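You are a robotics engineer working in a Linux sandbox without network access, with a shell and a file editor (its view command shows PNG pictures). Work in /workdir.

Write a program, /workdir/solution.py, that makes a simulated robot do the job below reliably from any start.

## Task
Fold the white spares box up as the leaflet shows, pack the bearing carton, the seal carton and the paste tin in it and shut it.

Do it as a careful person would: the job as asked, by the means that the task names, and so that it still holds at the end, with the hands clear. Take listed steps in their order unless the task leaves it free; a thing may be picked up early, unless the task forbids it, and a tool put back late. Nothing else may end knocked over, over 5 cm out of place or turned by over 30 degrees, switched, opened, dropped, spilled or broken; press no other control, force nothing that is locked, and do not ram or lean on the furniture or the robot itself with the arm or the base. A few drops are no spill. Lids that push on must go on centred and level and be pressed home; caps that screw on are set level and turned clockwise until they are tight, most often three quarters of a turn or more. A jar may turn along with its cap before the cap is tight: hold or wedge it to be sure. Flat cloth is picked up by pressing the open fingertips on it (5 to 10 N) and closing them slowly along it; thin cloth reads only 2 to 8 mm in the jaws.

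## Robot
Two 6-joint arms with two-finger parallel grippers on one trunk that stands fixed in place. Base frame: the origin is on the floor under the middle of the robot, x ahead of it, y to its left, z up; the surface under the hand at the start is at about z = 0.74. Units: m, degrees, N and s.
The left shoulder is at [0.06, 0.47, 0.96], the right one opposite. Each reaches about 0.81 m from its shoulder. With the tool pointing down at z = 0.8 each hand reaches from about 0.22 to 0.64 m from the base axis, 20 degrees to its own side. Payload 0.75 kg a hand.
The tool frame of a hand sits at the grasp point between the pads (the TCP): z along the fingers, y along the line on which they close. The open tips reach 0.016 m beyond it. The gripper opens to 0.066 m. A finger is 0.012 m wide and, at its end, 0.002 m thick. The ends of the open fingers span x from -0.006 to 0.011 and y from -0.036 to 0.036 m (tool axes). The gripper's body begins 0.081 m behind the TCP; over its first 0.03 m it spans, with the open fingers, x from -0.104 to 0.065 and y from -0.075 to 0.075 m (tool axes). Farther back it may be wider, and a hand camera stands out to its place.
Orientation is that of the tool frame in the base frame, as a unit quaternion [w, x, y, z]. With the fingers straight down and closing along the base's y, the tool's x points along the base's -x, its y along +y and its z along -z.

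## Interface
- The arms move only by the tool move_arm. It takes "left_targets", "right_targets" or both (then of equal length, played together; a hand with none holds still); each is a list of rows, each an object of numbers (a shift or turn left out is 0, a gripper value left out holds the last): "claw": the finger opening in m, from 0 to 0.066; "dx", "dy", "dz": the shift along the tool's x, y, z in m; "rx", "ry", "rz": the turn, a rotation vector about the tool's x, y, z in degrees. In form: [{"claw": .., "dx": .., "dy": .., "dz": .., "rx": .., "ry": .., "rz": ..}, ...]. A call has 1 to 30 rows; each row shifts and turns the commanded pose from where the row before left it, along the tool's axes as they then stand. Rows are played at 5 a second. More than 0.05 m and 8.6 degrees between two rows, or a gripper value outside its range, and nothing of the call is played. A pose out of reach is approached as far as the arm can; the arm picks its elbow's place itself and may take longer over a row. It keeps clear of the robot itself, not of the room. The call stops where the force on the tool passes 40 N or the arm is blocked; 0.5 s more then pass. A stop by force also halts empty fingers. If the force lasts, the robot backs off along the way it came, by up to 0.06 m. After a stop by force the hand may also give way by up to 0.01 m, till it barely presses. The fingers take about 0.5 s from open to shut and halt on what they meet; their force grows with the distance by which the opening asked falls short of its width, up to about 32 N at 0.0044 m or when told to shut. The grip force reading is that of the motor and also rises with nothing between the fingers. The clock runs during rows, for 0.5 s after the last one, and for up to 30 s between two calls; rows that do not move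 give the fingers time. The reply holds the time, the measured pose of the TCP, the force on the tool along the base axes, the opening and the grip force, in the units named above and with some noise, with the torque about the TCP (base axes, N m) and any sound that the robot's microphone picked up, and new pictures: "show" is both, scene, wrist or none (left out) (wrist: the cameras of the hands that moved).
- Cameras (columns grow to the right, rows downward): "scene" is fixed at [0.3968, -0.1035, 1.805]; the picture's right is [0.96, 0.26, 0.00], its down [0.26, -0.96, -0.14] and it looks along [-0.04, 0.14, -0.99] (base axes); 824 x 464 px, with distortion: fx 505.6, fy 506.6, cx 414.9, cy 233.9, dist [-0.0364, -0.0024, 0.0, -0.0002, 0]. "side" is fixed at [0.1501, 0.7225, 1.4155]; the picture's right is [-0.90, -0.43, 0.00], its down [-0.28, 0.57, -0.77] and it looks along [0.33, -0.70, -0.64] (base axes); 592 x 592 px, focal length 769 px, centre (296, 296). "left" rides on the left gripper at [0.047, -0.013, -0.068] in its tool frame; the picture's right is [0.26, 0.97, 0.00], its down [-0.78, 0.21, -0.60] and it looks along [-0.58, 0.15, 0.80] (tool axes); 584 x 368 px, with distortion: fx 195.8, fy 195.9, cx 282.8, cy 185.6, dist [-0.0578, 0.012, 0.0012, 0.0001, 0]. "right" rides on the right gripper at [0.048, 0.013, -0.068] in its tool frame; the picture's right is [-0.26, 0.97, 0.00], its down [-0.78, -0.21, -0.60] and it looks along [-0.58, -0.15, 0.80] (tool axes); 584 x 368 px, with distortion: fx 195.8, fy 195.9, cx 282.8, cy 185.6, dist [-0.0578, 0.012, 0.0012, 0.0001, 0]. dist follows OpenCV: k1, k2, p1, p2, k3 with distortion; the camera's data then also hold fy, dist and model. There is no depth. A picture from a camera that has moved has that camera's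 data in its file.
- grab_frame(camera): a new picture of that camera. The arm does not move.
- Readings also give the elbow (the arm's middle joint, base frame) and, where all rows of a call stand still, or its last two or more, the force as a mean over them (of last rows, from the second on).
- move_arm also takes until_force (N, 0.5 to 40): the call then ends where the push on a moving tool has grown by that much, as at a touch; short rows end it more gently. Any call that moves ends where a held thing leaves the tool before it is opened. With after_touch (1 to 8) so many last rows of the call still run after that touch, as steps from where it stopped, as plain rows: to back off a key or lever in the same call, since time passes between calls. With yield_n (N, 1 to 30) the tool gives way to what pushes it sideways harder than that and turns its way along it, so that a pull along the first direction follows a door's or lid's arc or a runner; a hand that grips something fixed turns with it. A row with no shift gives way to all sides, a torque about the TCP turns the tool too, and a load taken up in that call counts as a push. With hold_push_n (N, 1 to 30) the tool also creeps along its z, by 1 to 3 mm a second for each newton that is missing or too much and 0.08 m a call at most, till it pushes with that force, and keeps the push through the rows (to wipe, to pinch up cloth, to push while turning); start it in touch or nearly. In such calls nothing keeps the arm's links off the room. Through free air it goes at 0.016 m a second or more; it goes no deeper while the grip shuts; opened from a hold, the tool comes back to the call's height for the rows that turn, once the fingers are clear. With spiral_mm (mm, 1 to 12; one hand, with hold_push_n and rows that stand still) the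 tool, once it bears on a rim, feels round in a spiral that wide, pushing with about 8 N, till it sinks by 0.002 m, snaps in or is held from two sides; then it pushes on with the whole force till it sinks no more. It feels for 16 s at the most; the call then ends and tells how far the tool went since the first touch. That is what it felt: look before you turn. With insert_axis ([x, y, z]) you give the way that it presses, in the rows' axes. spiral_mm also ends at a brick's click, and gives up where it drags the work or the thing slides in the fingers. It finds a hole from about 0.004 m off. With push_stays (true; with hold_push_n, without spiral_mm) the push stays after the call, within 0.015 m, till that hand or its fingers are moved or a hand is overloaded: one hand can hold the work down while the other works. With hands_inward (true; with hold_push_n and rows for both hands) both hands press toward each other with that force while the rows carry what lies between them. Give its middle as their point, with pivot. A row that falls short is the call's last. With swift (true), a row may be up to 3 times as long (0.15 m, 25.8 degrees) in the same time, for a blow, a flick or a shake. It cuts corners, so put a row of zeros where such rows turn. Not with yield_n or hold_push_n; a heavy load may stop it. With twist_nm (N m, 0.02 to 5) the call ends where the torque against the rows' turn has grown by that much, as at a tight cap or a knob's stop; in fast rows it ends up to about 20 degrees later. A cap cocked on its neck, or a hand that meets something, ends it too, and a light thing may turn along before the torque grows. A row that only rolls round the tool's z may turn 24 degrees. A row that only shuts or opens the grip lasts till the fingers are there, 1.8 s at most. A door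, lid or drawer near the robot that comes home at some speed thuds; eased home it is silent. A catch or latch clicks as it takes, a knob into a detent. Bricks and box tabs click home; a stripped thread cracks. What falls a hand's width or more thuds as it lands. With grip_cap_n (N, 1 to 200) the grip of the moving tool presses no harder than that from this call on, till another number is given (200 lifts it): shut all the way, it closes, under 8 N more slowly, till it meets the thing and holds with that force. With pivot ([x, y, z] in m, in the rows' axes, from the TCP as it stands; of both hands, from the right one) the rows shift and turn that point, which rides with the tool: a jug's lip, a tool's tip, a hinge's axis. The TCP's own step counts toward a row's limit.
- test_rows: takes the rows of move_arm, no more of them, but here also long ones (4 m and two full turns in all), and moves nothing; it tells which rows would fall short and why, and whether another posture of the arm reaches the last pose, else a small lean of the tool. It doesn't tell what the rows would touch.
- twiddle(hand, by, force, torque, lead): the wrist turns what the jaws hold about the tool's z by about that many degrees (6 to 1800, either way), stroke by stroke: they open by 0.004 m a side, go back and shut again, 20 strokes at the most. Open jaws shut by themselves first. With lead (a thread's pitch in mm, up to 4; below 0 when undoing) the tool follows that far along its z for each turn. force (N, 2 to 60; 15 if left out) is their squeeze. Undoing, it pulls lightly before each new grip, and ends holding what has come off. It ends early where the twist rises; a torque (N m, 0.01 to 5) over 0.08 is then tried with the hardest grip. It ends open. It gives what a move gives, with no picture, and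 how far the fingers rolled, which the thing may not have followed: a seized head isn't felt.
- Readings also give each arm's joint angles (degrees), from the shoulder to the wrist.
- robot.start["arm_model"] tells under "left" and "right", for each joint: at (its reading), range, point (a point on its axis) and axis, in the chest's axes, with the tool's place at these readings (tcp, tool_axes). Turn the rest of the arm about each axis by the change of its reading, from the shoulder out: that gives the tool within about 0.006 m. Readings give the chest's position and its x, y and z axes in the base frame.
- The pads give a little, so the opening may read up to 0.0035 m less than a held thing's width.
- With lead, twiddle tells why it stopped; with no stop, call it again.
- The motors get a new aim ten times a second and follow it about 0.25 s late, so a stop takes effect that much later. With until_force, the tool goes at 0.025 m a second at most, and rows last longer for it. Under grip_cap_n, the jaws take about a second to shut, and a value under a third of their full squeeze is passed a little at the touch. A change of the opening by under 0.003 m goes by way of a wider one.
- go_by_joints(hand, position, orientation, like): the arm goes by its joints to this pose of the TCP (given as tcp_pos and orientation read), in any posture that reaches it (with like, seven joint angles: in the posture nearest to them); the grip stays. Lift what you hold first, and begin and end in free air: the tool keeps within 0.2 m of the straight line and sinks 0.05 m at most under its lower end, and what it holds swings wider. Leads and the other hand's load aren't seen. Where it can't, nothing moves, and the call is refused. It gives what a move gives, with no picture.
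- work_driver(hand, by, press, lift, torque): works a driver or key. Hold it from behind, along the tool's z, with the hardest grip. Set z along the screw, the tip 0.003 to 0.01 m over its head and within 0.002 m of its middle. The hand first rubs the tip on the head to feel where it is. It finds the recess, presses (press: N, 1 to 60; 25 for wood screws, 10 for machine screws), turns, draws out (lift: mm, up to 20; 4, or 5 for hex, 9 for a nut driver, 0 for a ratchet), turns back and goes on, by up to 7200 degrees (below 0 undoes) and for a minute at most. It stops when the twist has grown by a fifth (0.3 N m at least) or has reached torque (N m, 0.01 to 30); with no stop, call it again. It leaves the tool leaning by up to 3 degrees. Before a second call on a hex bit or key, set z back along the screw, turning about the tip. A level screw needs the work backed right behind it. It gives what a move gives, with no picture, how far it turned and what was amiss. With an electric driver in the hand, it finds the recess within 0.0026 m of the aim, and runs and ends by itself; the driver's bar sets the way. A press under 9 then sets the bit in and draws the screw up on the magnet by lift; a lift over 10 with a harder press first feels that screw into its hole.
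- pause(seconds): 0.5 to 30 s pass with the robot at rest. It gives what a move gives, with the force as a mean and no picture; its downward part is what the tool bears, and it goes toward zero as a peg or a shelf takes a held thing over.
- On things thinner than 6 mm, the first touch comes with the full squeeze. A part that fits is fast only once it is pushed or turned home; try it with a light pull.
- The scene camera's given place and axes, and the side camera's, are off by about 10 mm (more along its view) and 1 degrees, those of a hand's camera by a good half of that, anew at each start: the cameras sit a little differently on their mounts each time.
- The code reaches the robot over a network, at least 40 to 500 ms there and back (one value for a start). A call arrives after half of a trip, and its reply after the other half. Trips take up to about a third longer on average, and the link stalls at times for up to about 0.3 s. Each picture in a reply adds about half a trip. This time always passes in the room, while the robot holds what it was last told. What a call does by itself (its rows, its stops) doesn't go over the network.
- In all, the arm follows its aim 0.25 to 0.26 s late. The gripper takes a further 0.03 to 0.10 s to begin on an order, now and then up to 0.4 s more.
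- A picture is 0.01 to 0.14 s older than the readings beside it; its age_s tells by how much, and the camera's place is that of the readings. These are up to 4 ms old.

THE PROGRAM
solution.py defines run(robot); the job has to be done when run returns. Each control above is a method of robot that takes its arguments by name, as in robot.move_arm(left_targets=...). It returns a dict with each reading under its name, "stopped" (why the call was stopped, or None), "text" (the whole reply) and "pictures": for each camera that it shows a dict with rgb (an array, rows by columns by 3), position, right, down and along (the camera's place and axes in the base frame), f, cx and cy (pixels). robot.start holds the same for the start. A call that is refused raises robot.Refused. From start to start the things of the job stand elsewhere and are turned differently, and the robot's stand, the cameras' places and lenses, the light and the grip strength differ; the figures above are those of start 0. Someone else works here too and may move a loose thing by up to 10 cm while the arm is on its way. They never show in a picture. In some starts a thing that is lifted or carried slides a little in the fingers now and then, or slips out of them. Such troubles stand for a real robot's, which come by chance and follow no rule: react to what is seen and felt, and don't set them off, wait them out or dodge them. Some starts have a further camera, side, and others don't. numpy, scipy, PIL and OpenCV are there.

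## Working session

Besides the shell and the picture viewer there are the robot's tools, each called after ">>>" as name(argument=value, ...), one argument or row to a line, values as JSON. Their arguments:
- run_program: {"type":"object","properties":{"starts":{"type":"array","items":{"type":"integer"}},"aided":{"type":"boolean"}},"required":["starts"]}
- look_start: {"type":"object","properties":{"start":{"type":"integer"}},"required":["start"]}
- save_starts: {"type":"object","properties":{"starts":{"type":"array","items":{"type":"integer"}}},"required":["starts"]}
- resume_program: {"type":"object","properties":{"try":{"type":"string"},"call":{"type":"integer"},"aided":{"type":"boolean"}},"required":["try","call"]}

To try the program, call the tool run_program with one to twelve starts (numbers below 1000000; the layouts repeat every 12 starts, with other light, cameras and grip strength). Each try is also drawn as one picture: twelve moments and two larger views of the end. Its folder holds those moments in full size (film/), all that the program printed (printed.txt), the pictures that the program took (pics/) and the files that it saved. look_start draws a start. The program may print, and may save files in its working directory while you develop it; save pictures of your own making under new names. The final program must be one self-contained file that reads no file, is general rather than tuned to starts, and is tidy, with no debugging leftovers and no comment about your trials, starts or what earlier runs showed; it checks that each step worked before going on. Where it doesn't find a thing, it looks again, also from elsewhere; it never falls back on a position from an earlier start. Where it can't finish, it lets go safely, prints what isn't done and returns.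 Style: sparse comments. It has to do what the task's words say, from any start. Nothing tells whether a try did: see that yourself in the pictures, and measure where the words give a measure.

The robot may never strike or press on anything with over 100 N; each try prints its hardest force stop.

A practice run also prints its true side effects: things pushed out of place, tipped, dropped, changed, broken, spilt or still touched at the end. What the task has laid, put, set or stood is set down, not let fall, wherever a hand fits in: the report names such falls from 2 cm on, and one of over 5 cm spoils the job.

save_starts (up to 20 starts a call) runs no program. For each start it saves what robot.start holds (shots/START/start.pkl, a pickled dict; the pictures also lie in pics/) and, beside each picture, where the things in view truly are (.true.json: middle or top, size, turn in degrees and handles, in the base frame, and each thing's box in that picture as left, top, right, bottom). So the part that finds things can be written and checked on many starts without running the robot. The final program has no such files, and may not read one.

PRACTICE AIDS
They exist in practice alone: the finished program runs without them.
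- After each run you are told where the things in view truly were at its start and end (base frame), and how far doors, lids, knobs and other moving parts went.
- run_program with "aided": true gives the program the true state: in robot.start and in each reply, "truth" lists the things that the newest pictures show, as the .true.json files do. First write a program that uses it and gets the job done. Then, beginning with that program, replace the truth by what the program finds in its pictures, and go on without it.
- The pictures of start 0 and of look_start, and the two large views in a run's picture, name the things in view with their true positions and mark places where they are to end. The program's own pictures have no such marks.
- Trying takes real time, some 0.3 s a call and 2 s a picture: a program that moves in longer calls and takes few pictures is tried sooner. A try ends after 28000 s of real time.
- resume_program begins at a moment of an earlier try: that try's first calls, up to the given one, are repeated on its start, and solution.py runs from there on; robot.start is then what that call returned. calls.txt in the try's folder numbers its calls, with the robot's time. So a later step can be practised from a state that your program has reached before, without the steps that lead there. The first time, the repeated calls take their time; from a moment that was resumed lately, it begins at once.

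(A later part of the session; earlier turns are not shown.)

```bash
cd /workdir; cat src/h_*.py src/j_*.py
```

```text
# ---------------------------------------------------------------- the spares

BERTHS = np.array([(0, -36, 0), (-35, 19, 0), (37, 21, 0)]) * MM
TRAY_AND_LID = np.array([(-90, -370, 0), (90, -370, 0), (90, 100, 0), (-90, 100, 0)]) * MM


class Packer(Closer):
    def in_box(self, place):
        x, y, _ = carry(inv(on_table(self.place)), np.r_[place[:2], TABLE]) / MM
        return abs(x) < 75 and -70 < y < 65

    def spot(self, item, picture, middle, reach):
        score, place = item.sight(picture, self.table, middle, reach, on_card=False)
        if cv2.pointPolygonTest(np.float32(blank_outline(self.place)[:, :2]), tuple(map(float, middle[:2])), True) > -reach:
            other, there = item.sight(picture, self.table, middle, reach, on_card=True)
            if other > score:
                score, place = other, there
        self.trace('see', None, item.name, score, place)
        seen = score > (.62 if reach > .04 else .5)
        if seen:
            item.place, item.packed = place, self.in_box(place)
        return seen

    def find(self, item):
        """Looks for a spare where it was last seen, then all over the table."""
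        def close_look(place, reach):
            try:
                return self.spot(item, self.view(np.r_[place[:2], TABLE + .02], far=.17 + reach), place, reach)
            except OutOfReach:
                return False

        if item.place is not None and close_look(item.place, .11):
            return
        self.withdraw()
        if self.spot(item, self.scene(), self.place, .6) and close_look(item.place, .05):
            return
        for y in (0, .3, .15, -.2, -.45):
            for x in (-.08, .12):
                if close_look(carry(on_table(self.place), [x, y, 0]), .13) and close_look(item.place, .04):
                    return
        item.place = None
        raise Failed(f'the {item.name} is nowhere to be seen')

    def ways_to_take(self, item, goals, level, **angles):
        """The best grasp together with the best of the goals (x, y, yaw, cost)."""
        def grasps(lean):
            for more, roll, play in product(range(0, 360, 20 if item.is_round else 180), (0, 180), (.022, .012)):
                R = aim(np.degrees(item.place[2]) + more, lean, roll)
                tip = np.r_[item.place[:2] + .007 * R[:2, 2], TABLE + CARD * item.packed + .0035 + .005 * heading(lean)[1]]
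                yield Plan(.3 * lean - 900 * play, [Step(pose(R, tip), min(WIDE, item.size[1] + play))])

        found, card, self.wanted = [], self.card(**angles), item
        walls = [s for s in card if s[0][2, 3] > TABLE + CARD]
        for arm in self.arms:
            plans = []
            for lean in range(0, 41, 8) if arm.ready else ():
                for grasp, (*goal, cost) in product(self.rank(arm, list(grasps(lean)), card, walls)[:4], goals):
                    T = pose(p=level * UP) @ on_table(goal) @ inv(on_table(item.place)) @ grasp.steps[0].pose
                    plans.append(Plan(grasp.cost + cost + abs(wrap(goal[2] - item.place[2])), [Step(T, item.size[1] + .011)],
                                      (grasp.steps[0], np.array(goal))))
            found += self.rank(arm, plans, card, walls)[:1]
        self.wanted = None
        if not found:
            raise OutOfReach(f'no arm can take the {item.name} there')
        plan = min(found, key=lambda p: p.cost)
        return plan.arm, plan.detail[0], plan.steps[0], plan.detail[1]

    def ferry(self, arm, item, end):
        """Carries a spare across, round what is tall and no higher than it has to."""
        start, blocks = arm.step, self.room() + self.card()
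        foot = carry(inv(start.pose) @ on_table(item.place), item.foot())
        a, b, chord = arm.joints(start.pose), arm.joints(end.pose), (end.pose - start.pose)[:3, 3]
        heights, ways = np.arange(.01, .25, .01), []
        for bulge in (0, .07, -.07, .14, -.14, .21, -.21):
            shares = np.linspace(0, 1, int(max((norm(chord) + 2 * abs(bulge)) / .008, np.abs(b - a).max() / .08)) + 2)
            aside = bulge * unit(np.cross(chord, UP))
            way = np.array([pose(arm.true(a + s * (b - a))[:3, :3], start.pose[:3, 3] + s * chord + np.sin(np.pi * s) * aside)
                            for s in shares])
            spheres = balls(arm, way, np.full(len(way), item.size[1]))[1]
            feet = np.array([carry(T, foot) for T in way])
            tight = np.array([np.minimum((distance(spheres + h * UP, blocks) - RADII).min(1) + .012,
                                         distance(feet + h * UP, blocks).min(1)) < .014 for h in heights])
            lifts = maximum_filter1d(np.maximum((tight.T * heights).max(1) + .01, .02), 7)
            steps = [Step(T, 0.).raised(lift) for T, lift in zip(way, lifts)]
            beyond = sum(not arm.reaches(step.pose) for step in steps) + (self.table.inside(way[:, :3, 3]) < .02).sum()
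            ways.append((lifts.max() + lifts.mean() + .15 * abs(bulge) + .02 * beyond, steps))
        self.move(arm, min(ways, key=lambda w: w[0])[1], pace=.009)

    def take(self, item, goals, level=0.):
        self.find(item)
        arm, grasp, end, goal = self.ways_to_take(item, goals, level)
        self.wanted = item
        self.trace(item.name, arm, item.place * [1000, 1000, 57.3], goal * [1000, 1000, 57.3], np.degrees(np.arccos(-grasp.pose[2, 2])))
        self.park(self.other(arm))
        self.travel(arm, grasp.raised(.035))
        was = item.place
        if not self.spot(item, self.glance(arm), was, .03) or norm((item.place - was)[:2]) > .008 or (
                not item.is_round and abs(np.sin(item.place[2] - was[2])) > .15):
            raise Stopped(f'the {item.name} is not where it was')
        grasp = grasp.shifted(np.r_[(item.place - was)[:2], 0])
        self.track(arm, [grasp])
        self.grip(arm, 0., grip_cap_n=200)
        self.trace(item.name, arm)
        if abs(arm.opening - item.size[1] + .001) > .005:
            raise Stopped(f'the {item.name} is not in the fingers')
        self.carrying = True
        try:
            self.ferry(arm, item, end)
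            if arm.opening < item.size[1] - .008:
                raise Stopped(f'the {item.name} slipped out')
            self.track(arm, [end.opened(0.).raised(-.001)], pace=.005)
        except Stopped:
            if arm.opening > item.size[1] - .008:
                self.set_down(arm)
            item.place = np.r_[arm.tip[:2, 3], 0]
            raise
        self.trace(item.name, arm)
        self.carrying, self.wanted, item.place = False, None, goal
        self.grip(arm, end.claw)
        self.move(arm, [end.raised(.08)], pace=.008)

    def set_down(self, arm):
        self.carrying = False
        try:
            self.move(arm, [Step(arm.tip, 0.).raised(TABLE + .005 - arm.tip[2, 3])], pace=.005, until_force=15)
        except Stopped:
            pass

    def put_aside(self, item, used, box, handy):
        """Sets a spare down off the used part of the table; if it can, this near to a shoulder and not behind the box's lid."""
        def reach(arm):
            way, lid = (spots - shoulder(arm.hand))[:, :2], (carry(on_table(box), [0, -.14, 0]) - shoulder(arm.hand))[:2]
            return norm(way, axis=1) + .15 * (norm(way * np.minimum(1, dot(way, lid) / dot(way, way)) - lid, axis=1) < .13)

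        spots = np.array([(x, y, TABLE + .01) for x, y in product(XS[::4], YS[::4]) if x > .25])
        others = [i.block() for i in self.items if i is not item and i.place is not None]
        room = np.min([read_map(away_from(used), spots) - .045, self.table.inside(spots) - .04,
                       self.table.clear(spots) - .04, distance(spots, others + self.table.boards) - .045], 0)
        cost = (30 * norm(spots[:, :2] - item.place[:2], axis=1) + 600 * np.maximum(0, .025 - room)
                + 200 * np.maximum(0, np.min([reach(arm) for arm in self.arms if arm.ready], 0) - handy))
        best = [k for k in np.argsort(cost) if room[k] > 0][:60]
        self.take(item, [(*spots[k, :2], item.place[2] + yaw, cost[k]) for k in best for yaw in np.radians(range(0, 360, 30))])
        self.find(item)

    def fetch(self, item):
        self.put_aside(item, covered(cells(carry(on_table(self.place), TRAY_AND_LID))), self.place, .45)

    def berths(self, item):
        others = [i.block() for i in self.items if i is not item and i.packed]
        goals = [(x + u, y + v, self.place[2] + np.radians(yaw), np.hypot(u, v) / MM + 25 * k)
                 for k, (x, y, _) in enumerate(carry(on_table(self.place), BERTHS)) for u, v in product((-.005, 0, .005), repeat=2)
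                 for yaw in range(0, 360, 30 if item.is_round else 90)]
        return [goal for goal in goals if distance(carry(on_table(goal), item.foot()) + .01 * UP, others).min() > .004]

    def handy(self, item):
        """Whether a spare can be packed once the lid stands up."""
        try:
            return item.place is not None and self.ways_to_take(item, self.berths(item), CARD, back=40, lid=40)
        except OutOfReach:
            return False

    def pack(self, item):
        try:
            self.take(item, self.berths(item), CARD)
        except OutOfReach:
            return self.fetch(item)
        self.find(item)


# ---------------------------------------------------------------- the job

# For each step: where the box lies best for the arms (x, y, yaw) and how far from there will do,
# between the arms or, where the table doesn't reach there, before the right one.
BENCHES = ({'sides': ((.405, -.035, 3), (.035, .05, 16)), 'ears': ((.382, -.025, 3), (.016, .022, 9)),
            'front': ((.405, -.025, 3), (.022, .022, 8)), 'wing+': ((.42, -.035, 2), (.045, .05, 12)),
            'wing-': ((.425, -.03, 8), (.03, .05, 7)), 'lid': ((.415, -.02, 1), (.025, .035, 7))},
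           {'sides': ((.38, -.16, -26), (.025, .025, 8)), 'ears': ((.375, -.175, -26), (.016, .016, 6)),
            'front': ((.376, -.16, -29), (.018, .022, 5)), 'wing+': ((.41, -.14, -15), (.045, .05, 14)),
            'wing-': ((.425, -.13, -10), (.03, .04, 7)), 'lid': ((.42, -.125, -11), (.022, .025, 5))})
RADIANS = np.array([1, 1, np.pi / 180])
FINGER_ROOM = {'sides': list(product((-150, 150), range(-60, 61, 30))), 'ears': [(0, 0)], 'front': [(x, 215) for x in range(-50, 51, 25)],
               'wing+': [(140, -230), (140, -200)], 'wing-': [(-140, -230), (-140, -200)], 'lid': [(0, -345), (0, -375)]}
MUST_BEAR = [(-70, -60), (-70, 40), (70, 60), (0, 145), (-70, -260)]
VIEWS = {'left': [(0, 120, 130, 10, 0, -50), (90, 110, 50, 15, 40, 0), (-70, 110, 60, 20, -50, -90), (-60, -60, 50, 40, 0, -130),
                  (80, -60, 50, 40, 0, 30), (60, 60, 70, 30, -30, 100), (-30, 150, 40, 5, 0, 40)],
         'right': [(0, -150, 130, 10, 0, -50), (90, -260, 50, 15, 40, 0), (-70, -250, 60, 20, -50, -90), (-60, 60, 50, 40, 0, -130),
                   (80, 60, 50, 40, 0, 30), (80, -110, 60, 25, -40, 100), (-60, -110, 40, 5, 0, 40)]}


def flat(points):
    return np.pad(points, ((0, 0), (0, 1))) * MM


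class Job(Packer):
    def __init__(self, robot):
        super().__init__(robot)
        self.items, self.wanted, self.angles, self.firm = spares(), None, {}, False

    def sight_blank(self):
        for arm in (None, self.right, self.left, None):
            if arm:
                self.jump(arm, lookout(arm.hand))
            picture = self.look(arm.hand if arm else 'scene')
            if arm:
                self.jump(arm, withdrawn(arm.hand))
            place = fit_blank(picture, find_blank(picture))
            self.trace('see', None, 'blank', align(picture, place), place)
            if align(picture, place) > .4:
                return place
        raise Failed('the flat box is nowhere to be seen')

    def survey(self):
        for arm in self.arms:
            self.jump(arm, withdrawn(arm.hand))
            arm.at_rest = True
        self.place, picture = self.sight_blank(), self.look('scene')
        if align(picture, self.place) < .3:
            raise Failed('the scene camera does not show the box')
        self.scene_pose = picture.pose
        self.take_stock(picture)
        for arm in self.arms:
            if norm(self.place[:2] - shoulder(arm.hand)[:2]) < .72:
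                self.calibrate(arm)
        self.anchor()
        self.take_stock(picture)
        for item in self.items:
            if item.place is None:
                self.find(item)
                self.table.forget(item)
        self.benches = min(BENCHES, key=lambda benches: norm(benches['sides'][0][:2] - self.place[:2]))

    def take_stock(self, picture):
        self.table = Tabletop(picture, self.place)
        for item in self.items:
            if self.spot(item, picture, self.place, .6):
                self.table.forget(item)

    def anchor(self):
        """Shifts the frame that the scene camera set so that it agrees with the arms."""
        bases = [arm.errors[9:11] for arm in self.arms if arm.ready]
        shift = np.mean(bases, 0)
        for xy in bases + [self.place[:2], self.scene_pose[:2, 3]]:
            xy -= shift

    def calibrate(self, arm):
        for _ in range(3):
            views = self.study(arm)
            self.park(arm)
            place, share = find_box(self.scene(), self.place, self.angles)
            self.trace('cal', None, '%s %d' % (arm.hand[0], views), share, place - self.place)
            if share > .6 and not near(place, self.place, .007):
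                self.place, _ = measure([self.scene()], place, self.angles, 'floor')
            elif views >= 4:
                arm.ready = True
                return
            arm.errors = np.zeros(21)
            arm.step = Step(arm.tip, WIDE)
        raise Failed(f'the {arm.hand} hand cannot see the blank well enough')

    def study(self, arm):
        """Learns from views of the blank where the fingertips and the hand's camera truly are."""
        B, s = on_table(self.place), SIDE[arm.hand]
        lying = np.all([m * EDGE_POINTS[:, 0] < .087 for m, name in zip((-1, 1), SIDES) if self.rest(name) > 2]
                      + [EDGE_POINTS[:, 2] > 0], 0) | (EDGE_POINTS[:, 1] < -.138)
        points, along = carry(B, EDGE_POINTS[lying]), EDGE_ALONG[lying] @ B[:3, :3].T
        card = [(T, half + .02) for T, half in self.card()]
        views, finger_views = [], []
        for x, y, z, lean, skew, roll in VIEWS[arm.hand]:
            plans = []
            for more, inward, up in product(range(lean, 51, 5), (1, .6, .2), (0, 25, 50)):
                p = carry(B, np.array([x * inward, y, z + up]) * MM)
                step = Step(pose(aim(bearing(arm, p) + s * skew, more, s * (roll + skew)), p), WIDE)
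                plans.append(Plan(more - 30 * inward + up, [step]))
            for plan in self.rank(arm, plans, card, card)[:1]:
                self.travel(arm, plan.steps[0])
                self.move(arm, plan.steps * 2)
                picture = self.look(arm.hand)
                if arm.mount is None:
                    arm.mount = inv(forward(arm.hand, arm.q) @ TIP) @ picture.given
                learn(arm, picture, points, along, views, finger_views)
        return len(views)

    def rim(self):
        frames = folded((0, 0, 0), self.angles)
        outlines = [carry(framesname, flat(outline)) for name, (*_, outline) in PANELS.items()]
        return np.concatenate([np.linspace(o, np.roll(o, 1, 0), 4, endpoint=False).reshape(-1, 3) for o in outlines]) * [1, 1, 0]

    def in_the_way(self, points):
        """For each spare, whether it is too near to any of the points (second last axis)."""
        return np.array([distance(points + .005 * UP, [item.block()]).min(-1) < .014 if item.place is not None and not item.packed
                         else np.zeros(points.shape[:-2], bool) for item in self.items])

    def best_place(self, bench, act=None):
        """Near the bench, with the box well on the table and clear of all that stands there."""
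        (x, y, yaw), slack = self.benches[bench]
        offsets = np.array(list(product(np.arange(-.06, .061, .01), np.arange(-.06, .061, .01), range(-15, 16, 3))))
        places = (offsets + [x, y, yaw]) * RADIANS
        frames = np.array([on_table(p) for p in places])

        def spread(points):
            return points @ np.swapaxes(frames[:, :3, :3], 1, 2) + frames[:, None, :3, 3]

        around = spread(np.r_[self.rim(), flat(FINGER_ROOM[bench])])
        cost = (((offsets / slack) ** 2).sum(1) + .4 * self.in_the_way(around).sum(0)
                + (np.maximum(0, .012 - self.table.inside(spread(flat(MUST_BEAR))).min(1)) / .008) ** 2
                + (np.maximum(0, .012 - self.table.clear(around).min(1)) / .005) ** 2)
        tried = []
        for k in np.argsort(cost):
            if len(tried) < 60 and all(norm((offsets[k] - other) / [.018, .018, 5]) > 1 for other in tried):
                if act is None or all(self.feasible(act, places[k] + [u, v, 0]) for u, v in product((-.005, .005), repeat=2)):
                    return places[k]
                tried.append(offsets[k])
        raise Failed('there is no place where the arms can get at the box')

    def feasible(self, act, place):
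        was, self.place, self.rehearsing = self.place, place, True
        try:
            act()
        except (Rehearsed, OutOfReach) as outcome:
            return isinstance(outcome, Rehearsed)
        finally:
            self.place, self.rehearsing = was, False

    def clear_away(self, item, way):
        used = np.any([covered(cells(blank_outline(p))) for p in way], 0)
        for bench, (place, _) in self.benches.items():
            place = place * RADIANS
            used |= covered(cells(blank_outline(place)))
            for u, v in np.int32(cells(carry(on_table(place), flat(FINGER_ROOM[bench])))):
                used[v, u] = True
        self.put_aside(item, used, self.benches['lid'][0] * RADIANS, .54)

    def achieve(self, what, done, act, part='floor', bench=None, tries=4):
        """Acts and looks, again and again, till a step is done."""
        why, awkward = '', None
        for _ in range(tries):
            if done():
                return
            if bench:
                self.bring(bench, awkward)
            try:
                act()
            except OutOfReach as trouble:
                why, awkward = f' ({trouble})', act
                self.trace('see', None, 'TROUBLE ' + what + why, 0)
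            except Stopped as trouble:
                why = f' ({trouble})'
                self.trace('see', None, 'TROUBLE ' + what + why, 0)
                self.back_off()
            self.check(part)
        if not done():
            raise Failed(what + why)

    def check(self, part):
        for _ in range(2):
            try:
                return self.locate(part)
            except Stopped:
                self.back_off()
        self.locate(part)

    def bring(self, bench, act=None):
        """Slides the box to its bench, or near there to where an awkward step can be done, and clears the way first."""
        place, within = self.best_place(bench, act), (.006, .006, 2) if act else self.benches[bench][1]

        def there():
            return norm((self.place - place) / RADIANS / within, np.inf) < 1 or (act and self.feasible(act, self.place))

        way = np.linspace(self.place, self.place if there() else place, 16)
        points = np.concatenate([carry(on_table(p), self.rim()) for p in way[2:]] + [carry(on_table(way[-1]), flat(FINGER_ROOM[bench]))])
        for k, item in enumerate(self.items):
            self.achieve(f'the {item.name} is in the way', lambda: not self.in_the_way(points)[k], lambda: self.clear_away(item, way))
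        if not there():
            name = max(SIDES, key=self.rest) if max(map(self.rest, SIDES)) > 8 else SIDES[int(self.place[0] < .38)]
            self.achieve('no side is up', lambda: self.rest(name) > 52 or self.feasible(lambda: self.slide(place), self.place),
                         lambda: self.raise_side(name), name, tries=10)
            self.achieve('the box is not within reach', there, lambda: self.slide(place), name)

    def raise_side(self, name):
        (self.stroke if self.rest(name) > 11 and self.feasible(lambda: self.stroke(name), self.place) else self.pinch)(name)

    def fold_sides(self):
        self.bring('sides')
        if not all(arm.ready for arm in self.arms):
            for arm in self.arms:
                self.calibrate(arm)
        for name in SIDES[::-1]:
            self.achieve('a side is flat', lambda: self.rest(name) > 11, lambda: self.pinch(name), name, 'sides', 8)
            self.achieve('a side is not up', lambda: self.rest(name) > 82, lambda: self.stroke(name), name, 'sides', 6)

    def fold_ears(self):
        for name in ('front ear+', 'front ear-', 'back ear+', 'back ear-'):
            self.check(name)
            self.achieve('an ear is not in', lambda: self.rest(name) > (80 if 'front' in name else 87), lambda: self.fold_ear(name),
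                         name, 'ears', 7)

    def fold_front(self):
        self.achieve('the inner wall is flat', lambda: self.rest('inner') > 3.5, lambda: self.pinch('inner'), 'inner', 'ears', 5)
        self.achieve('the front wall is not locked', lambda: self.rest('front') > 84 and self.clicks,
                     self.roll_front, 'front', 'front')

    def fold_lid(self):
        for name in ('wing+', 'wing-'):
            self.achieve('a lid wing is not up', lambda: self.rest(name) > 91, lambda: self.pinch(name), name, name, 14)
        self.achieve('the lid flap is not up', lambda: self.rest('tuck') > 55, lambda: self.pinch('tuck', 124), 'tuck', 'lid', 10)
        self.bring('lid')
        for item in self.items:
            self.achieve(f'the {item.name} is out of reach', lambda: self.handy(item), lambda: self.fetch(item))
        self.achieve('the lid is flat', lambda: self.lid_slope() > 10, self.lift_lid, 'lid', 'lid')
        self.achieve('the back wall is flat', lambda: self.lid_slope() > 60, self.raise_back, 'lid', 'lid')
        self.check('front')
        self.fold_front()

    def pack_all(self):
        for item in self.items[::-1]:
            self.achieve(f'the {item.name} is not packed', lambda: item.packed, lambda: self.pack(item), bench='lid', tries=6)

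    def close(self):
        self.achieve('the lid is not shut', lambda: self.rest('back') > 76 and self.lid_slope() > 174, self.shut, 'lid', 'lid')


def run(robot):
    job = Job(robot)
    try:
        for step in (job.survey, job.fold_sides, job.fold_ears, job.fold_front, job.fold_lid, job.pack_all, job.close):
            step()
    except (Failed, robot.Refused) as trouble:
        job.leave()
        print(f'Not done: {trouble}. The box is not packed and shut.')
```

```bash
cd /workdir; cat src/c_s*.py src/cd_*.py
```

```text
# ---------------------------------------------------------------- pictures

class Picture:
    def __init__(self, data):
        self.rgb = np.asarray(data['rgb'])
        u, _, v = np.linalg.svd(np.array([data['right'], data['down'], data['along']], float).T)
        self.given = self.pose = pose(u @ v, data['position'])
        self.focal = np.array([data['f'], data.get('fy', data['f'])])
        self.centre = np.array([data['cx'], data['cy']])
        self.dist = np.array(data.get('dist', np.zeros(5)), float)
        self.soft = cv2.GaussianBlur(self.rgb.astype(np.float32), (0, 0), .7)
        self.pale = np.log(self.soft[..., 2] + 10) - .5 * np.log(self.soft[..., 0] + 10)
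        value = self.soft.max(2)
        dark = (value < .33 * np.percentile(value, 95)).astype(np.uint8)
        self.dark = cv2.dilate(cv2.morphologyEx(dark, cv2.MORPH_OPEN, np.ones((7, 7))), np.ones((9, 9)))

    def place(self, camera, slack, spheres):
        """Tells where it was taken from, how surely, and what hides part of the view."""
        self.start, self.pose, self.slack = camera, camera, slack
        for *centre, radius in spheres:
            sight = centre - camera[:3, 3]
            if sight @ camera[:3, 2] > 1.5 * radius:
                rim = np.array([heading(a) for a in range(0, 360, 30)]) @ axes(sight, camera[:3, 1])[:, :2].T
                cv2.fillConvexPoly(self.dark, np.int32(self.project(centre + 1.15 * radius * rim)), 1)
        return self

    def project(self, points, camera=None):
        T = self.pose if camera is None else camera
        c = (points - T[:3, 3]) @ T[:3, :3]
        depth = np.maximum(c[..., 2], np.hypot(c[..., 0], c[..., 1]) / 3 + 1e-6)
        x, y = c[..., 0] / depth, c[..., 1] / depth
        k1, k2, p1, p2, k3 = self.dist
        r = np.minimum(x * x + y * y, 4)
        g = 1 + r * (k1 + r * (k2 + r * k3))
        bent = [x * g + 2 * p1 * x * y + p2 * (r + 2 * x * x), y * g + p1 * (r + 2 * y * y) + 2 * p2 * x * y]
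        return np.stack(bent, -1) * self.focal + self.centre

    def on_plane(self, uv, z):
        xy = cv2.undistortPoints(((uv - self.centre) / self.focal).reshape(-1, 1, 2), np.eye(3), self.dist).reshape(uv.shape)
        rays = xy @ self.pose[:3, :2].T + self.pose[:3, 2]
        return self.pose[:3, 3] + rays * (z - self.pose[2, 3]) / np.minimum(rays[..., 2:], -.01)

    def tell_card(self, table, middle):
        """Finds, from -1 to 1, how surely each pixel shows card where the bare table would be."""
        size = self.pale.shape[::-1]
        points = self.on_plane(np.stack(np.meshgrid(*(np.arange(1.5, n, 4) for n in size)), -1), TABLE)
        wood = (table.inside(points) > .01) & (table.clear(points) > .01) & (norm(points[..., :2] - middle[:2], axis=2) < .45)
        wood = (cv2.resize(np.uint8(wood), size) > 0) & (self.dark == 0)
        blue = np.log(self.soft[..., 2] + 5) - np.log(self.soft[..., 0] + 5)
        sample = blue[wood][::7] if wood.sum() > 500 else blue.ravel()
        low, high = np.percentile(sample, [25, 97])
        for _ in range(3):
            low, high = (np.median(sample[m * sample >= m * (low + high) / 2]) for m in (-1, 1))
        self.card = np.float32(np.clip(3 * (blue - (low + high) / 2) / (high - low + 1e-3), -1, wood) * (self.dark == 0))

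    def shows(self, uv, margin=4):
        return np.all((uv > margin) & (uv < np.array(self.rgb.shape[1::-1]) - 1 - margin), -1)

    def clear(self, uv):
        return self.shows(uv) & (map_coordinates(self.dark, uv.T[::-1], order=0, cval=1).T == 0)

    def across(self, points, along, camera=None):
        uv = self.project(points, camera)
        t = unit(self.project(points + 1e-5 * along, camera) - uv + 1e-12)
        return uv, t[..., ::-1] * [1, -1]

    def steps(self, uv, n):
        """From 0 to 1, how surely the picture turns from white to brown here."""
        white, brown = (cv2.remap(self.pale, np.float32(uv + s * n), None, cv2.INTER_LINEAR) for s in (-1, 1))
        return np.clip((white - brown - .025) / .065, 0, 1)

    def edges(self, points, along, reach, camera=None, of_fingers=False, pale=False):
        """Seeks, across model edges, the step from light on the right hand to dark on the left."""
        uv, n = self.across(points, along, camera)
        index = np.flatnonzero(self.shows(uv))
        uv, n = uv[index], n[index]
        s = np.arange(-reach - 1, reach + 1.01, .5)
        line = (uv[:, None] + s[:, None] * n[:, None]).T[::-1]
        v = map_coordinates(350 * self.pale if pale else self.soft[..., 2], line, order=1, mode='nearest').T
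        fall = v[:, :-2] - v[:, 2:]
        if not of_fingers:
            fall *= map_coordinates(self.dark, line, order=0, cval=1).T[:, 1:-1] == 0
        s, rows = s[1:-1], np.arange(len(index))
        k = np.argmax(fall * np.exp(-.5 * (s / reach) ** 2), 1).clip(1, len(s) - 2)
        before, peak, after = fall[rows, k - 1], fall[rows, k], fall[rows, k + 1]
        shift = s[k] + .5 * np.clip(.5 * (before - after) / np.minimum(before - 2 * peak + after, -1e-6), -1, 1)
        good = (peak > 8) & (before > 0) & (after > 0)
        return index[good], (uv + shift[:, None] * n)[good], n[good]

    def from_above(self, xs, ys, z):
        X, Y = np.meshgrid(xs, ys)
        uv = self.project(np.stack([X, Y, np.full_like(X, z)], -1)).astype(np.float32)
        return cv2.remap(self.soft, uv[..., 0], uv[..., 1], cv2.INTER_LINEAR)


OUTLINE = [(0, 187.3), (30, 187.3), (32, 190.3), (62, 190.3), (64, 187.3), (80.5, 187.3), (83.3, 139),
           (83.3, 132.5), (86.5, 132.5), (86.5, 78.5), (89.2, 78.5), (89.2, 137), (125, 137), (135, 117),
           (135, 78.5), (137, 78.5), (137, -78.5), (135, -78.5), (135, -117), (125, -137), (89.2, -137),
           (89.2, -78.5), (86.5, -78.5), (86.5, -133), (82.7, -133), (82.7, -138.2), (94.7, -142.5),
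           (106.2, -153.6), (116.8, -170), (124.6, -185.5), (124.6, -262.2), (82.7, -278.5), (82.7, -285.5),
           (77.2, -285.5), (65.4, -328), (0, -328)]
SLOT = [(29, 72.2), (65, 72.2), (65, 76.4), (29, 76.4)]
FINGER_EDGES = [((9.9, 13.1, -25), (5, 2.2, 0)), ((5, 0, 0), (-4.7, 0, 0)), ((-4.7, 0, 0), (-21.2, 4.6, -45))]


def blank_edges():
    points, along = [], []
    for line in (OUTLINE, SLOT):
        for a, b in zip(np.array(line[:-1], float), np.array(line[1:], float)):
            length = norm(b - a)
            if length > 5.5:
                for s in np.linspace(2, length - 2, max(2, int(length / 4))) / length:
                    for m in (1, -1):
                        points.append(np.r_[(a + s * (b - a)) * [m, 1] * MM, CARD])
                        along.append(np.r_[(b - a) / length * [1, m], 0])
    return np.array(points), np.array(along)


def finger_edges(opening):
    points, along = [], []
    for m in (1, -1):
        for a, b in np.array(FINGER_EDGES) * MM:
            for s in np.linspace(.15, .85, 8):
                points.append((a + s * (b - a) + [0, opening / 2, 0]) * [1, m, 1])
                along.append(unit(b - a) * [m, 1, m])
    return np.array(points), np.array(along)


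EDGE_POINTS, EDGE_ALONG = blank_edges()


def fit_camera(picture, points, along, camera, reaches, slack=(.1, .02), of_fingers=False):
    """Moves a camera till the model's edges lie on the picture's. Gives it and the matches that fit."""
    x, slack = np.zeros(6), np.repeat(slack, 3)
    for reach in reaches:
        index, uv, n = picture.edges(points, along, reach, camera @ nudge(x), of_fingers)

        def misfit(x):
            across = ((picture.project(points[index], camera @ nudge(x)) - uv) * n).sum(1)
            return np.r_[across, x / slack * reach / 2]

        x = least_squares(misfit, x, loss='cauchy', f_scale=reach / 5, x_scale=slack, max_nfev=15).x
    good = np.abs(misfit(x)[:-6]) < 1
    return camera @ nudge(x), (points[index[good]], uv[good], n[good])


def seek_camera(picture, points, along, camera):
    """As fit_camera, from several starts, till most of the edges in view match."""
    best = (0, None)
    for x, y in sorted(product((0, -.022, .022, -.044, .044), repeat=2), key=norm)[:21]:
        for reaches in ((14, 8, 5, 3, 2), (30, 20, 12, 8, 5, 3, 2)):
            fitted, found = fit_camera(picture, points, along, pose(p=[x, y, 0]) @ camera, reaches)
            share = len(found[0]) / (picture.clear(picture.project(points, fitted)).sum() + 25)
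            best = max(best, (share, found), key=lambda b: b[0])
            if share > .73:
                return best
    return best


def find_blank(picture):
    """Place (x, y, yaw) of the flat blank, sought over the whole table."""
    cell = .004
    xs, ys = np.arange(-.2, 1.1, cell), np.arange(-.95, .8, cell)
    view = picture.from_above(xs, ys, TABLE)
    pale = np.log(view[..., 2] + 20)
    lit = cv2.erode((view.max(2) > .4 * np.percentile(view.max(2), 97)).astype(np.uint8), np.ones((5, 5)))

    def slopes(image):
        image = cv2.GaussianBlur(image, (0, 0), 1.2)
        return np.dstack([cv2.Sobel(image, cv2.CV_32F, 1, 0), cv2.Sobel(image, cv2.CV_32F, 0, 1)])

    seen = slopes(pale) * lit[..., None]
    seen /= norm(seen, axis=2, keepdims=True) + .25
    half = np.array(OUTLINE) + [0, 70]
    shape = np.r_[half, half[::-1] * [-1, 1]] * MM / cell
    best = (-1, None)
    for yaw in np.radians(np.arange(-180, 180, 2.5)):
        R = rot('z', yaw)[:2, :2]
        drawn = cv2.fillPoly(np.zeros((145, 145), np.uint8), [np.int32((shape @ R.T + 72) * 16)], 1, shift=4)
        pattern = slopes(drawn.astype(np.float32))
        match = cv2.matchTemplate(seen, pattern, cv2.TM_CCORR) / norm(pattern, axis=2).sum()
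        _, score, _, (i, j) = cv2.minMaxLoc(match)
        if score > best[0]:
            best = (score, np.r_[[xs[i + 72], ys[j + 72]] + R @ [0, .07], yaw])
    return best[1]


def fit_blank(picture, place):
    for reach in (8, 6, 4, 4):
        B = on_table(place)
        index, uv, n = picture.edges(carry(B, EDGE_POINTS), EDGE_ALONG @ B[:3, :3].T, reach)
        if len(index) < 20:
            break

        def misfit(x):
            return ((picture.project(carry(on_table(x), EDGE_POINTS[index])) - uv) * n).sum(1)

        place = least_squares(misfit, place, loss='cauchy', f_scale=reach / 4, x_scale=[.1, .1, 1]).x
    return place


def align(picture, place):
    """Moves the picture's camera till it sees the blank at this place; gives the share of the outline that matches."""
    B = on_table(place)
    picture.pose, (points, _, _) = fit_camera(picture, carry(B, EDGE_POINTS), EDGE_ALONG @ B[:3, :3].T, picture.given,
                                              (8, 6, 4, 2, 2), (.012, .012))
    return len(points) / len(EDGE_POINTS)


def fit_arm(arm, views, finger_views):
    """Joint zeros, base, tip and camera mount that explain all that the hand's camera saw."""
    spread = np.r_[np.radians([.7, .7, .7, 2, 2, 3, .5, .5, .7]), .015, .015, .006, [.001] * 3,
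                   np.radians([.5] * 3), [.004] * 3]

    def misfit(x):
        errors = x * spread
        eye, parts = arm.eye(errors), [x * .6]
        for picture, q, (points, uv, n) in views:
            across = ((picture.project(points, arm.true(q, errors) @ eye) - uv) * n).sum(1) - .2
            parts.append(across * np.sqrt(12 / len(points)))
        for picture, (points, uv, n) in finger_views:
            parts.append(((picture.project(points, eye) - uv) * n).sum(1) / np.sqrt(len(finger_views)))
        return np.concatenate(parts)

    fit = least_squares(misfit, arm.errors / spread, loss='soft_l1', max_nfev=20)
    arm.errors = fit.x * spread
    return [norm(part) / np.sqrt(12) for part in np.split(fit.fun[21:], np.cumsum([len(v[2][0]) for v in views]))[:-1]]


def learn(arm, picture, points, along, views, finger_views):
    _, fingers = fit_camera(picture, *finger_edges(arm.opening), arm.eye(), (20, 12, 8, 4, 2), (.01, .01), True)
    if len(fingers[0]) > 40:
        finger_views.append((picture, fingers))
    share, found = seek_camera(picture, points, along, arm.tip @ arm.eye())
    if share > .45:
        views.append((picture, arm.q, found))
        misfits = fit_arm(arm, views, finger_views)
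        if max(misfits) > .7 and len(views) > 1:
            del views[np.argmax(misfits)]
            fit_arm(arm, views, finger_views)


# ---------------------------------------------------------------- finding the box in pictures

NAMED = list(PANELS)
CORNERS = np.array([[(x * MM, y * MM, z) for x, y in np.resize(outline, (12, 2)) for z in (0, CARD)] for *_, outline in PANELS.values()])
TRAY = {'front': 89.5, 'top': 88, 'inner': 91, 'side+': 89.5, 'side-': 89.5, 'front ear+': 90, 'front ear-': 90}


def panel_map():
    drawn = np.full((660, 660), -1, np.int32)
    for k, (*_, outline) in enumerate(PANELS.values()):
        cv2.fillPoly(drawn, [np.int32((np.array(outline) + 329.5) * 8)], k, shift=3)
    return drawn


def panel_at(x, y, drawn=panel_map()):
    return drawn[tuple((v / MM + 330).clip(0, 659).astype(int) for v in (y, x))]


def seam_table():
    """Points on both faces of the flat blank's cut edges and creases."""
    seams = [(panel_at(*(p - .002 * np.cross(UP, a))[:2]), p - CARD / 2 * UP, a, True) for p, a in zip(EDGE_POINTS, EDGE_ALONG)]
    for k, name in enumerate(NAMED[1:], 1):
        H, half = crease(name), .02 if 'ear' in name else .068
        seams += [(k, H[:3, 3] + s * H[:3, 1], H[:3, 1], False) for s in np.arange(-half, half + .001, .008)]
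    return np.array([seam + (face,) for seam in seams for face in (1, -1)],
                    [('panel', int), ('point', float, 3), ('along', float, 3), ('cut', bool), ('face', int)])


SEAMS = seam_table()


def dot(a, b):
    return np.einsum('...i,...i', a, b)[..., None]


def stacked(place, angles):
    frames = folded(place, angles)
    return np.array([frames[name] for name in NAMED])


def outlines(picture, frames, names):
    """Where the picture should step from white card to a cut edge or the table, for a stack of states of the box."""
    seams = SEAMS[np.isin(SEAMS['panel'], [NAMED.index(name) for name in names])]
    T, eye, face, cut = frames[:, seams['panel']], picture.pose[:3, 3], seams['face'][:, None], seams['cut'][:, None]
    middle, along = (np.einsum('hnij,nj->hni', T[..., :3, :3], seams[key]) for key in ('point', 'along'))
    middle, normal = middle + T[..., :3, 3], T[..., :3, 2]
    far = norm(eye - middle, axis=-1, keepdims=True)
    sight, pixel, outward = (eye - middle) / far, far / picture.focal[0], np.cross(normal, along)
    across = np.cross(sight, along)
    length = norm(across, axis=-1, keepdims=True) + 1e-9
    across /= length
    width = cut * CARD * dot(outward, sight) / length / pixel
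    strip = width > .6
    way = np.sign(np.where(strip, -face * dot(normal, across), np.where(cut, dot(outward, across), face)))
    points = middle + face * CARD / 2 * np.where(cut, normal, 1.2 * across)
    points -= strip * np.maximum(0, .7 - .27 * width) * pixel * way * across
    probes = points + np.where(strip, -1, 1) * way * across * (1.5 * pixel + .0005)
    back = inv(frames)
    origin = (back[..., :3, :3] @ eye + back[..., :3, 3])[..., None]
    rays = back[..., :3, :3] @ np.swapaxes(probes - eye, 1, 2)[:, None]
    share = (CARD / 2 - origin[:, :, 2]) / (rays[:, :, 2] + 1e-12)
    own = np.arange(len(NAMED))[:, None]
    hits = (share > 0) & (panel_at(*(origin[:, :, k] + share * rays[:, :, k] for k in (0, 1))) == own)
    hidden = (hits & (own != seams['panel']) & (share < 1 - .001 / far[:, None, :, 0])).any(1)
    white = np.where(cut, (face * dot(normal, sight) > 0) * np.interp(face * normal[..., 2:], [-.3, .4], [0, 1]), .4)[..., 0]
    plain = np.where(strip[..., 0], ~hidden * np.where(hits.any(1), .8, np.clip(width[..., 0] - 1.2, 0, .6)), white * ~hits.any(1))
    weight = plain * picture.clear(picture.project(points)) * np.minimum(1, .0013 * length / pixel)[..., 0]
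    return seams['panel'], points, way * along, weight


def support(picture, frames, names):
    """For a stack of states: how much of these panels' outlines is found, and how much should be."""
    _, points, along, weight = outlines(picture, frames, names)
    uv, n = picture.across(points, along)
    return np.array([(weight * picture.steps(uv, n)).sum(1), weight.sum(1)])


def bent(angles, name, angle):
    """The wall top and the inner wall are mostly hidden, so they are taken to roll over as the front wall rises."""
    if name == 'front':
        angles = bent(angles, 'inner', np.interp(angle, [5, 50, 86], [min(20, bend(angles, 'inner')), 113, 179]))
    top = np.interp(angle, [0, 113, 180], [0, 40, 88])
    return {**angles, **({'top': top, 'inner': angle - top} if name == 'inner' else {name: angle})}


def bend(angles, name):
    return angles.get(name, 0) + (angles.get('top', 0) if name == 'inner' else 0)


def silhouette(picture, place, angles):
    frames, drawn = stacked(place, angles), np.zeros(picture.card.shape, np.uint8)
    for corners in np.int32(picture.project(CORNERS @ np.swapaxes(frames[:, :3, :3], 1, 2) + frames[:, None, :3, 3]) * 8):
        cv2.fillConvexPoly(drawn, cv2.convexHull(corners), 1, shift=3)
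    return drawn


def seek_place(picture, place, angles, reach, turns):
    """The place within reach where the box's silhouette matches the fixed camera's picture best, and how well."""
    middle, best = np.r_[place[:2], TABLE + .02], (-np.inf,)
    half = int(reach * picture.focal[0] / norm(middle - picture.pose[:3, 3]))
    padded = np.pad(picture.card, half)
    for yaw in place[2] + np.radians(turns):
        drawn = np.float32(silhouette(picture, np.r_[place[:2], yaw], angles))
        rim = drawn - cv2.blur(drawn, (15, 15))
        u, v, w, h = cv2.boundingRect(np.uint8(np.abs(rim) > .001))
        if w:
            rim, seen = rim[v:v + h, u:u + w], padded[v:v + h + 2 * half, u:u + w + 2 * half]
            _, most, _, (u, v) = cv2.minMaxLoc(cv2.matchTemplate(seen, rim, cv2.TM_CCORR))
            share = most / (np.abs(rim * seen[v:v + h, u:u + w]).sum() + .05 * np.abs(rim).sum())
            best = max(best, (most, share, *picture.on_plane(picture.project(middle) + (u - half, v - half), middle[2])[:2], yaw))
    return (np.array(best[2:]), best[1]) if best[1:] else (place, 0)


def find_box(picture, place, angles):
    found, share = seek_place(picture, place, angles, .03, range(-9, 10, 3))
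    if share < .7:
        found, _ = seek_place(picture, place, angles, .2, range(-45, 46, 3))
    return seek_place(picture, found, angles, .012, np.linspace(-2.1, 2.1, 7))


def seek_lid(pictures, place, angles):
    def score(option):
        state = {**angles, 'back': option[0], 'lid': option[1]}
        return sum(picture.card[silhouette(picture, place, state) > 0].sum() for picture in pictures)

    best = max(product(range(0, 91, 15), range(0, 97, 8)), key=score)
    for step in (4, 2, 1):
        best = max((np.clip(np.add(best, (u * step, (v - u) * step)), 0, (90, 96)) for u, v in product(range(-2, 3), repeat=2)), key=score)
    return {**angles, 'back': best[0], 'lid': best[1]}


def seek_bend(pictures, place, angles, name):
    """The best angles when one crease is bent through all its range."""
    grid = np.arange(-80 if 'ear' in name else 0, 90 if name == 'front' else 118, 1.4)
    frames = np.array([stacked(place, bent(angles, name, a)) for a in grid])
    found, sought = sum(support(picture, frames, family(name)) for picture in pictures)
    return bent(angles, name, grid[np.argmax(found - .35 * sought - .01 * np.abs(grid - bend(angles, name)))])


def fit_box(pictures, place, angles, names, loose, reaches):
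    """Moves the box, its loose creases and the cameras a little, till the outlines lie on the pictures' edges."""
    spread = np.r_[.01, .01, .05, list(loose.values()), np.ravel([np.repeat(p.slack, 3) for p in pictures])]
    x, first = np.zeros(len(spread)), 3 + len(loose)

    def state(x):
        now = angles
        for name, change in zip(loose, x[3:]):
            now = bent(now, name, bend(angles, name) + change)
        return place + x[:3], now

    def cameras(x):
        return [p.start @ nudge(v) for p, v in zip(pictures, x[first:].reshape(-1, 6))]

    x[first:] = np.ravel([np.r_[turn_of(D[:3, :3]), D[:3, 3]] for D in (inv(p.start) @ p.pose for p in pictures)])
    for reach in reaches:
        frames, matches, weights = stacked(*state(x)), [], []
        for picture in pictures:
            panel, (points,), (along,), (weight,) = outlines(picture, frames[None], names)
            shown = np.flatnonzero(weight)
            index, uv, n = picture.edges(points[shown], along[shown], reach, pale=True)
            index = shown[index]
            matches.append((panel[index], inv(frames)[panel[index]] @ np.c_[points[index], np.ones(len(index))][..., None], uv, n))
            weights.append(weight[index])

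        def misfit(x):
            frames = stacked(*state(x))
            return np.concatenate([dot(picture.project((frames[panel] @ points)[:, :3, 0], camera) - uv, n)[:, 0]
                                   for picture, camera, (panel, points, uv, n) in zip(pictures, cameras(x), matches)])

        miss, change = misfit(x), np.zeros(len(x))
        J = np.array([misfit(x + d) - miss for d in np.diag(spread) * 1e-3]).T / 1e-3
        for scale in reach * np.array([1, .5, .3, .2, .2]):
            w = np.concatenate(weights) / (1 + ((miss + J @ change) / scale) ** 2)
            change = -np.linalg.solve((J.T * w) @ J + np.eye(len(x)), (J.T * w) @ miss + x / spread)
        x = x + change * spread
        for picture, camera in zip(pictures, cameras(x)):
            picture.pose = camera
    return state(x)


def share_found(pictures, place, angles, names):
    found, sought = sum(support(picture, stacked(place, angles)[None], names)[:, 0] for picture in pictures)
    return found / (sought + 1), sought


def measure(pictures, place, angles, part):
    """The box's place and angles from the fixed camera's picture and any others; the part may have bent by any amount."""
    bending = [] if part == 'floor' else family('back' if part == 'lid' else part)
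    steady = [name for name in NAMED if name not in bending]
    place, _ = find_box(pictures[0], place, angles)
    if part == 'lid':
        angles = seek_lid(pictures, place, angles)
        place, _ = find_box(pictures[0], place, angles)
    place, _ = fit_box(pictures, place, angles, steady, {}, (6, 4))
    if part == 'lid':
        angles = seek_lid(pictures, place, angles)
    elif bending:
        angles = seek_bend(pictures, place, angles, part)
    loose = {name: 1.5 for name in NAMED if name != 'top' and abs(bend(angles, name)) > 20}
    if part not in ('floor', 'lid'):
        loose[part] = 10
    if bend(angles, 'front') > 80:
        angles, loose = {**angles, **TRAY}, {name: slack for name, slack in loose.items() if name not in TRAY}
    return fit_box(pictures, place, angles, NAMED, loose, (3, 2, 2))
```

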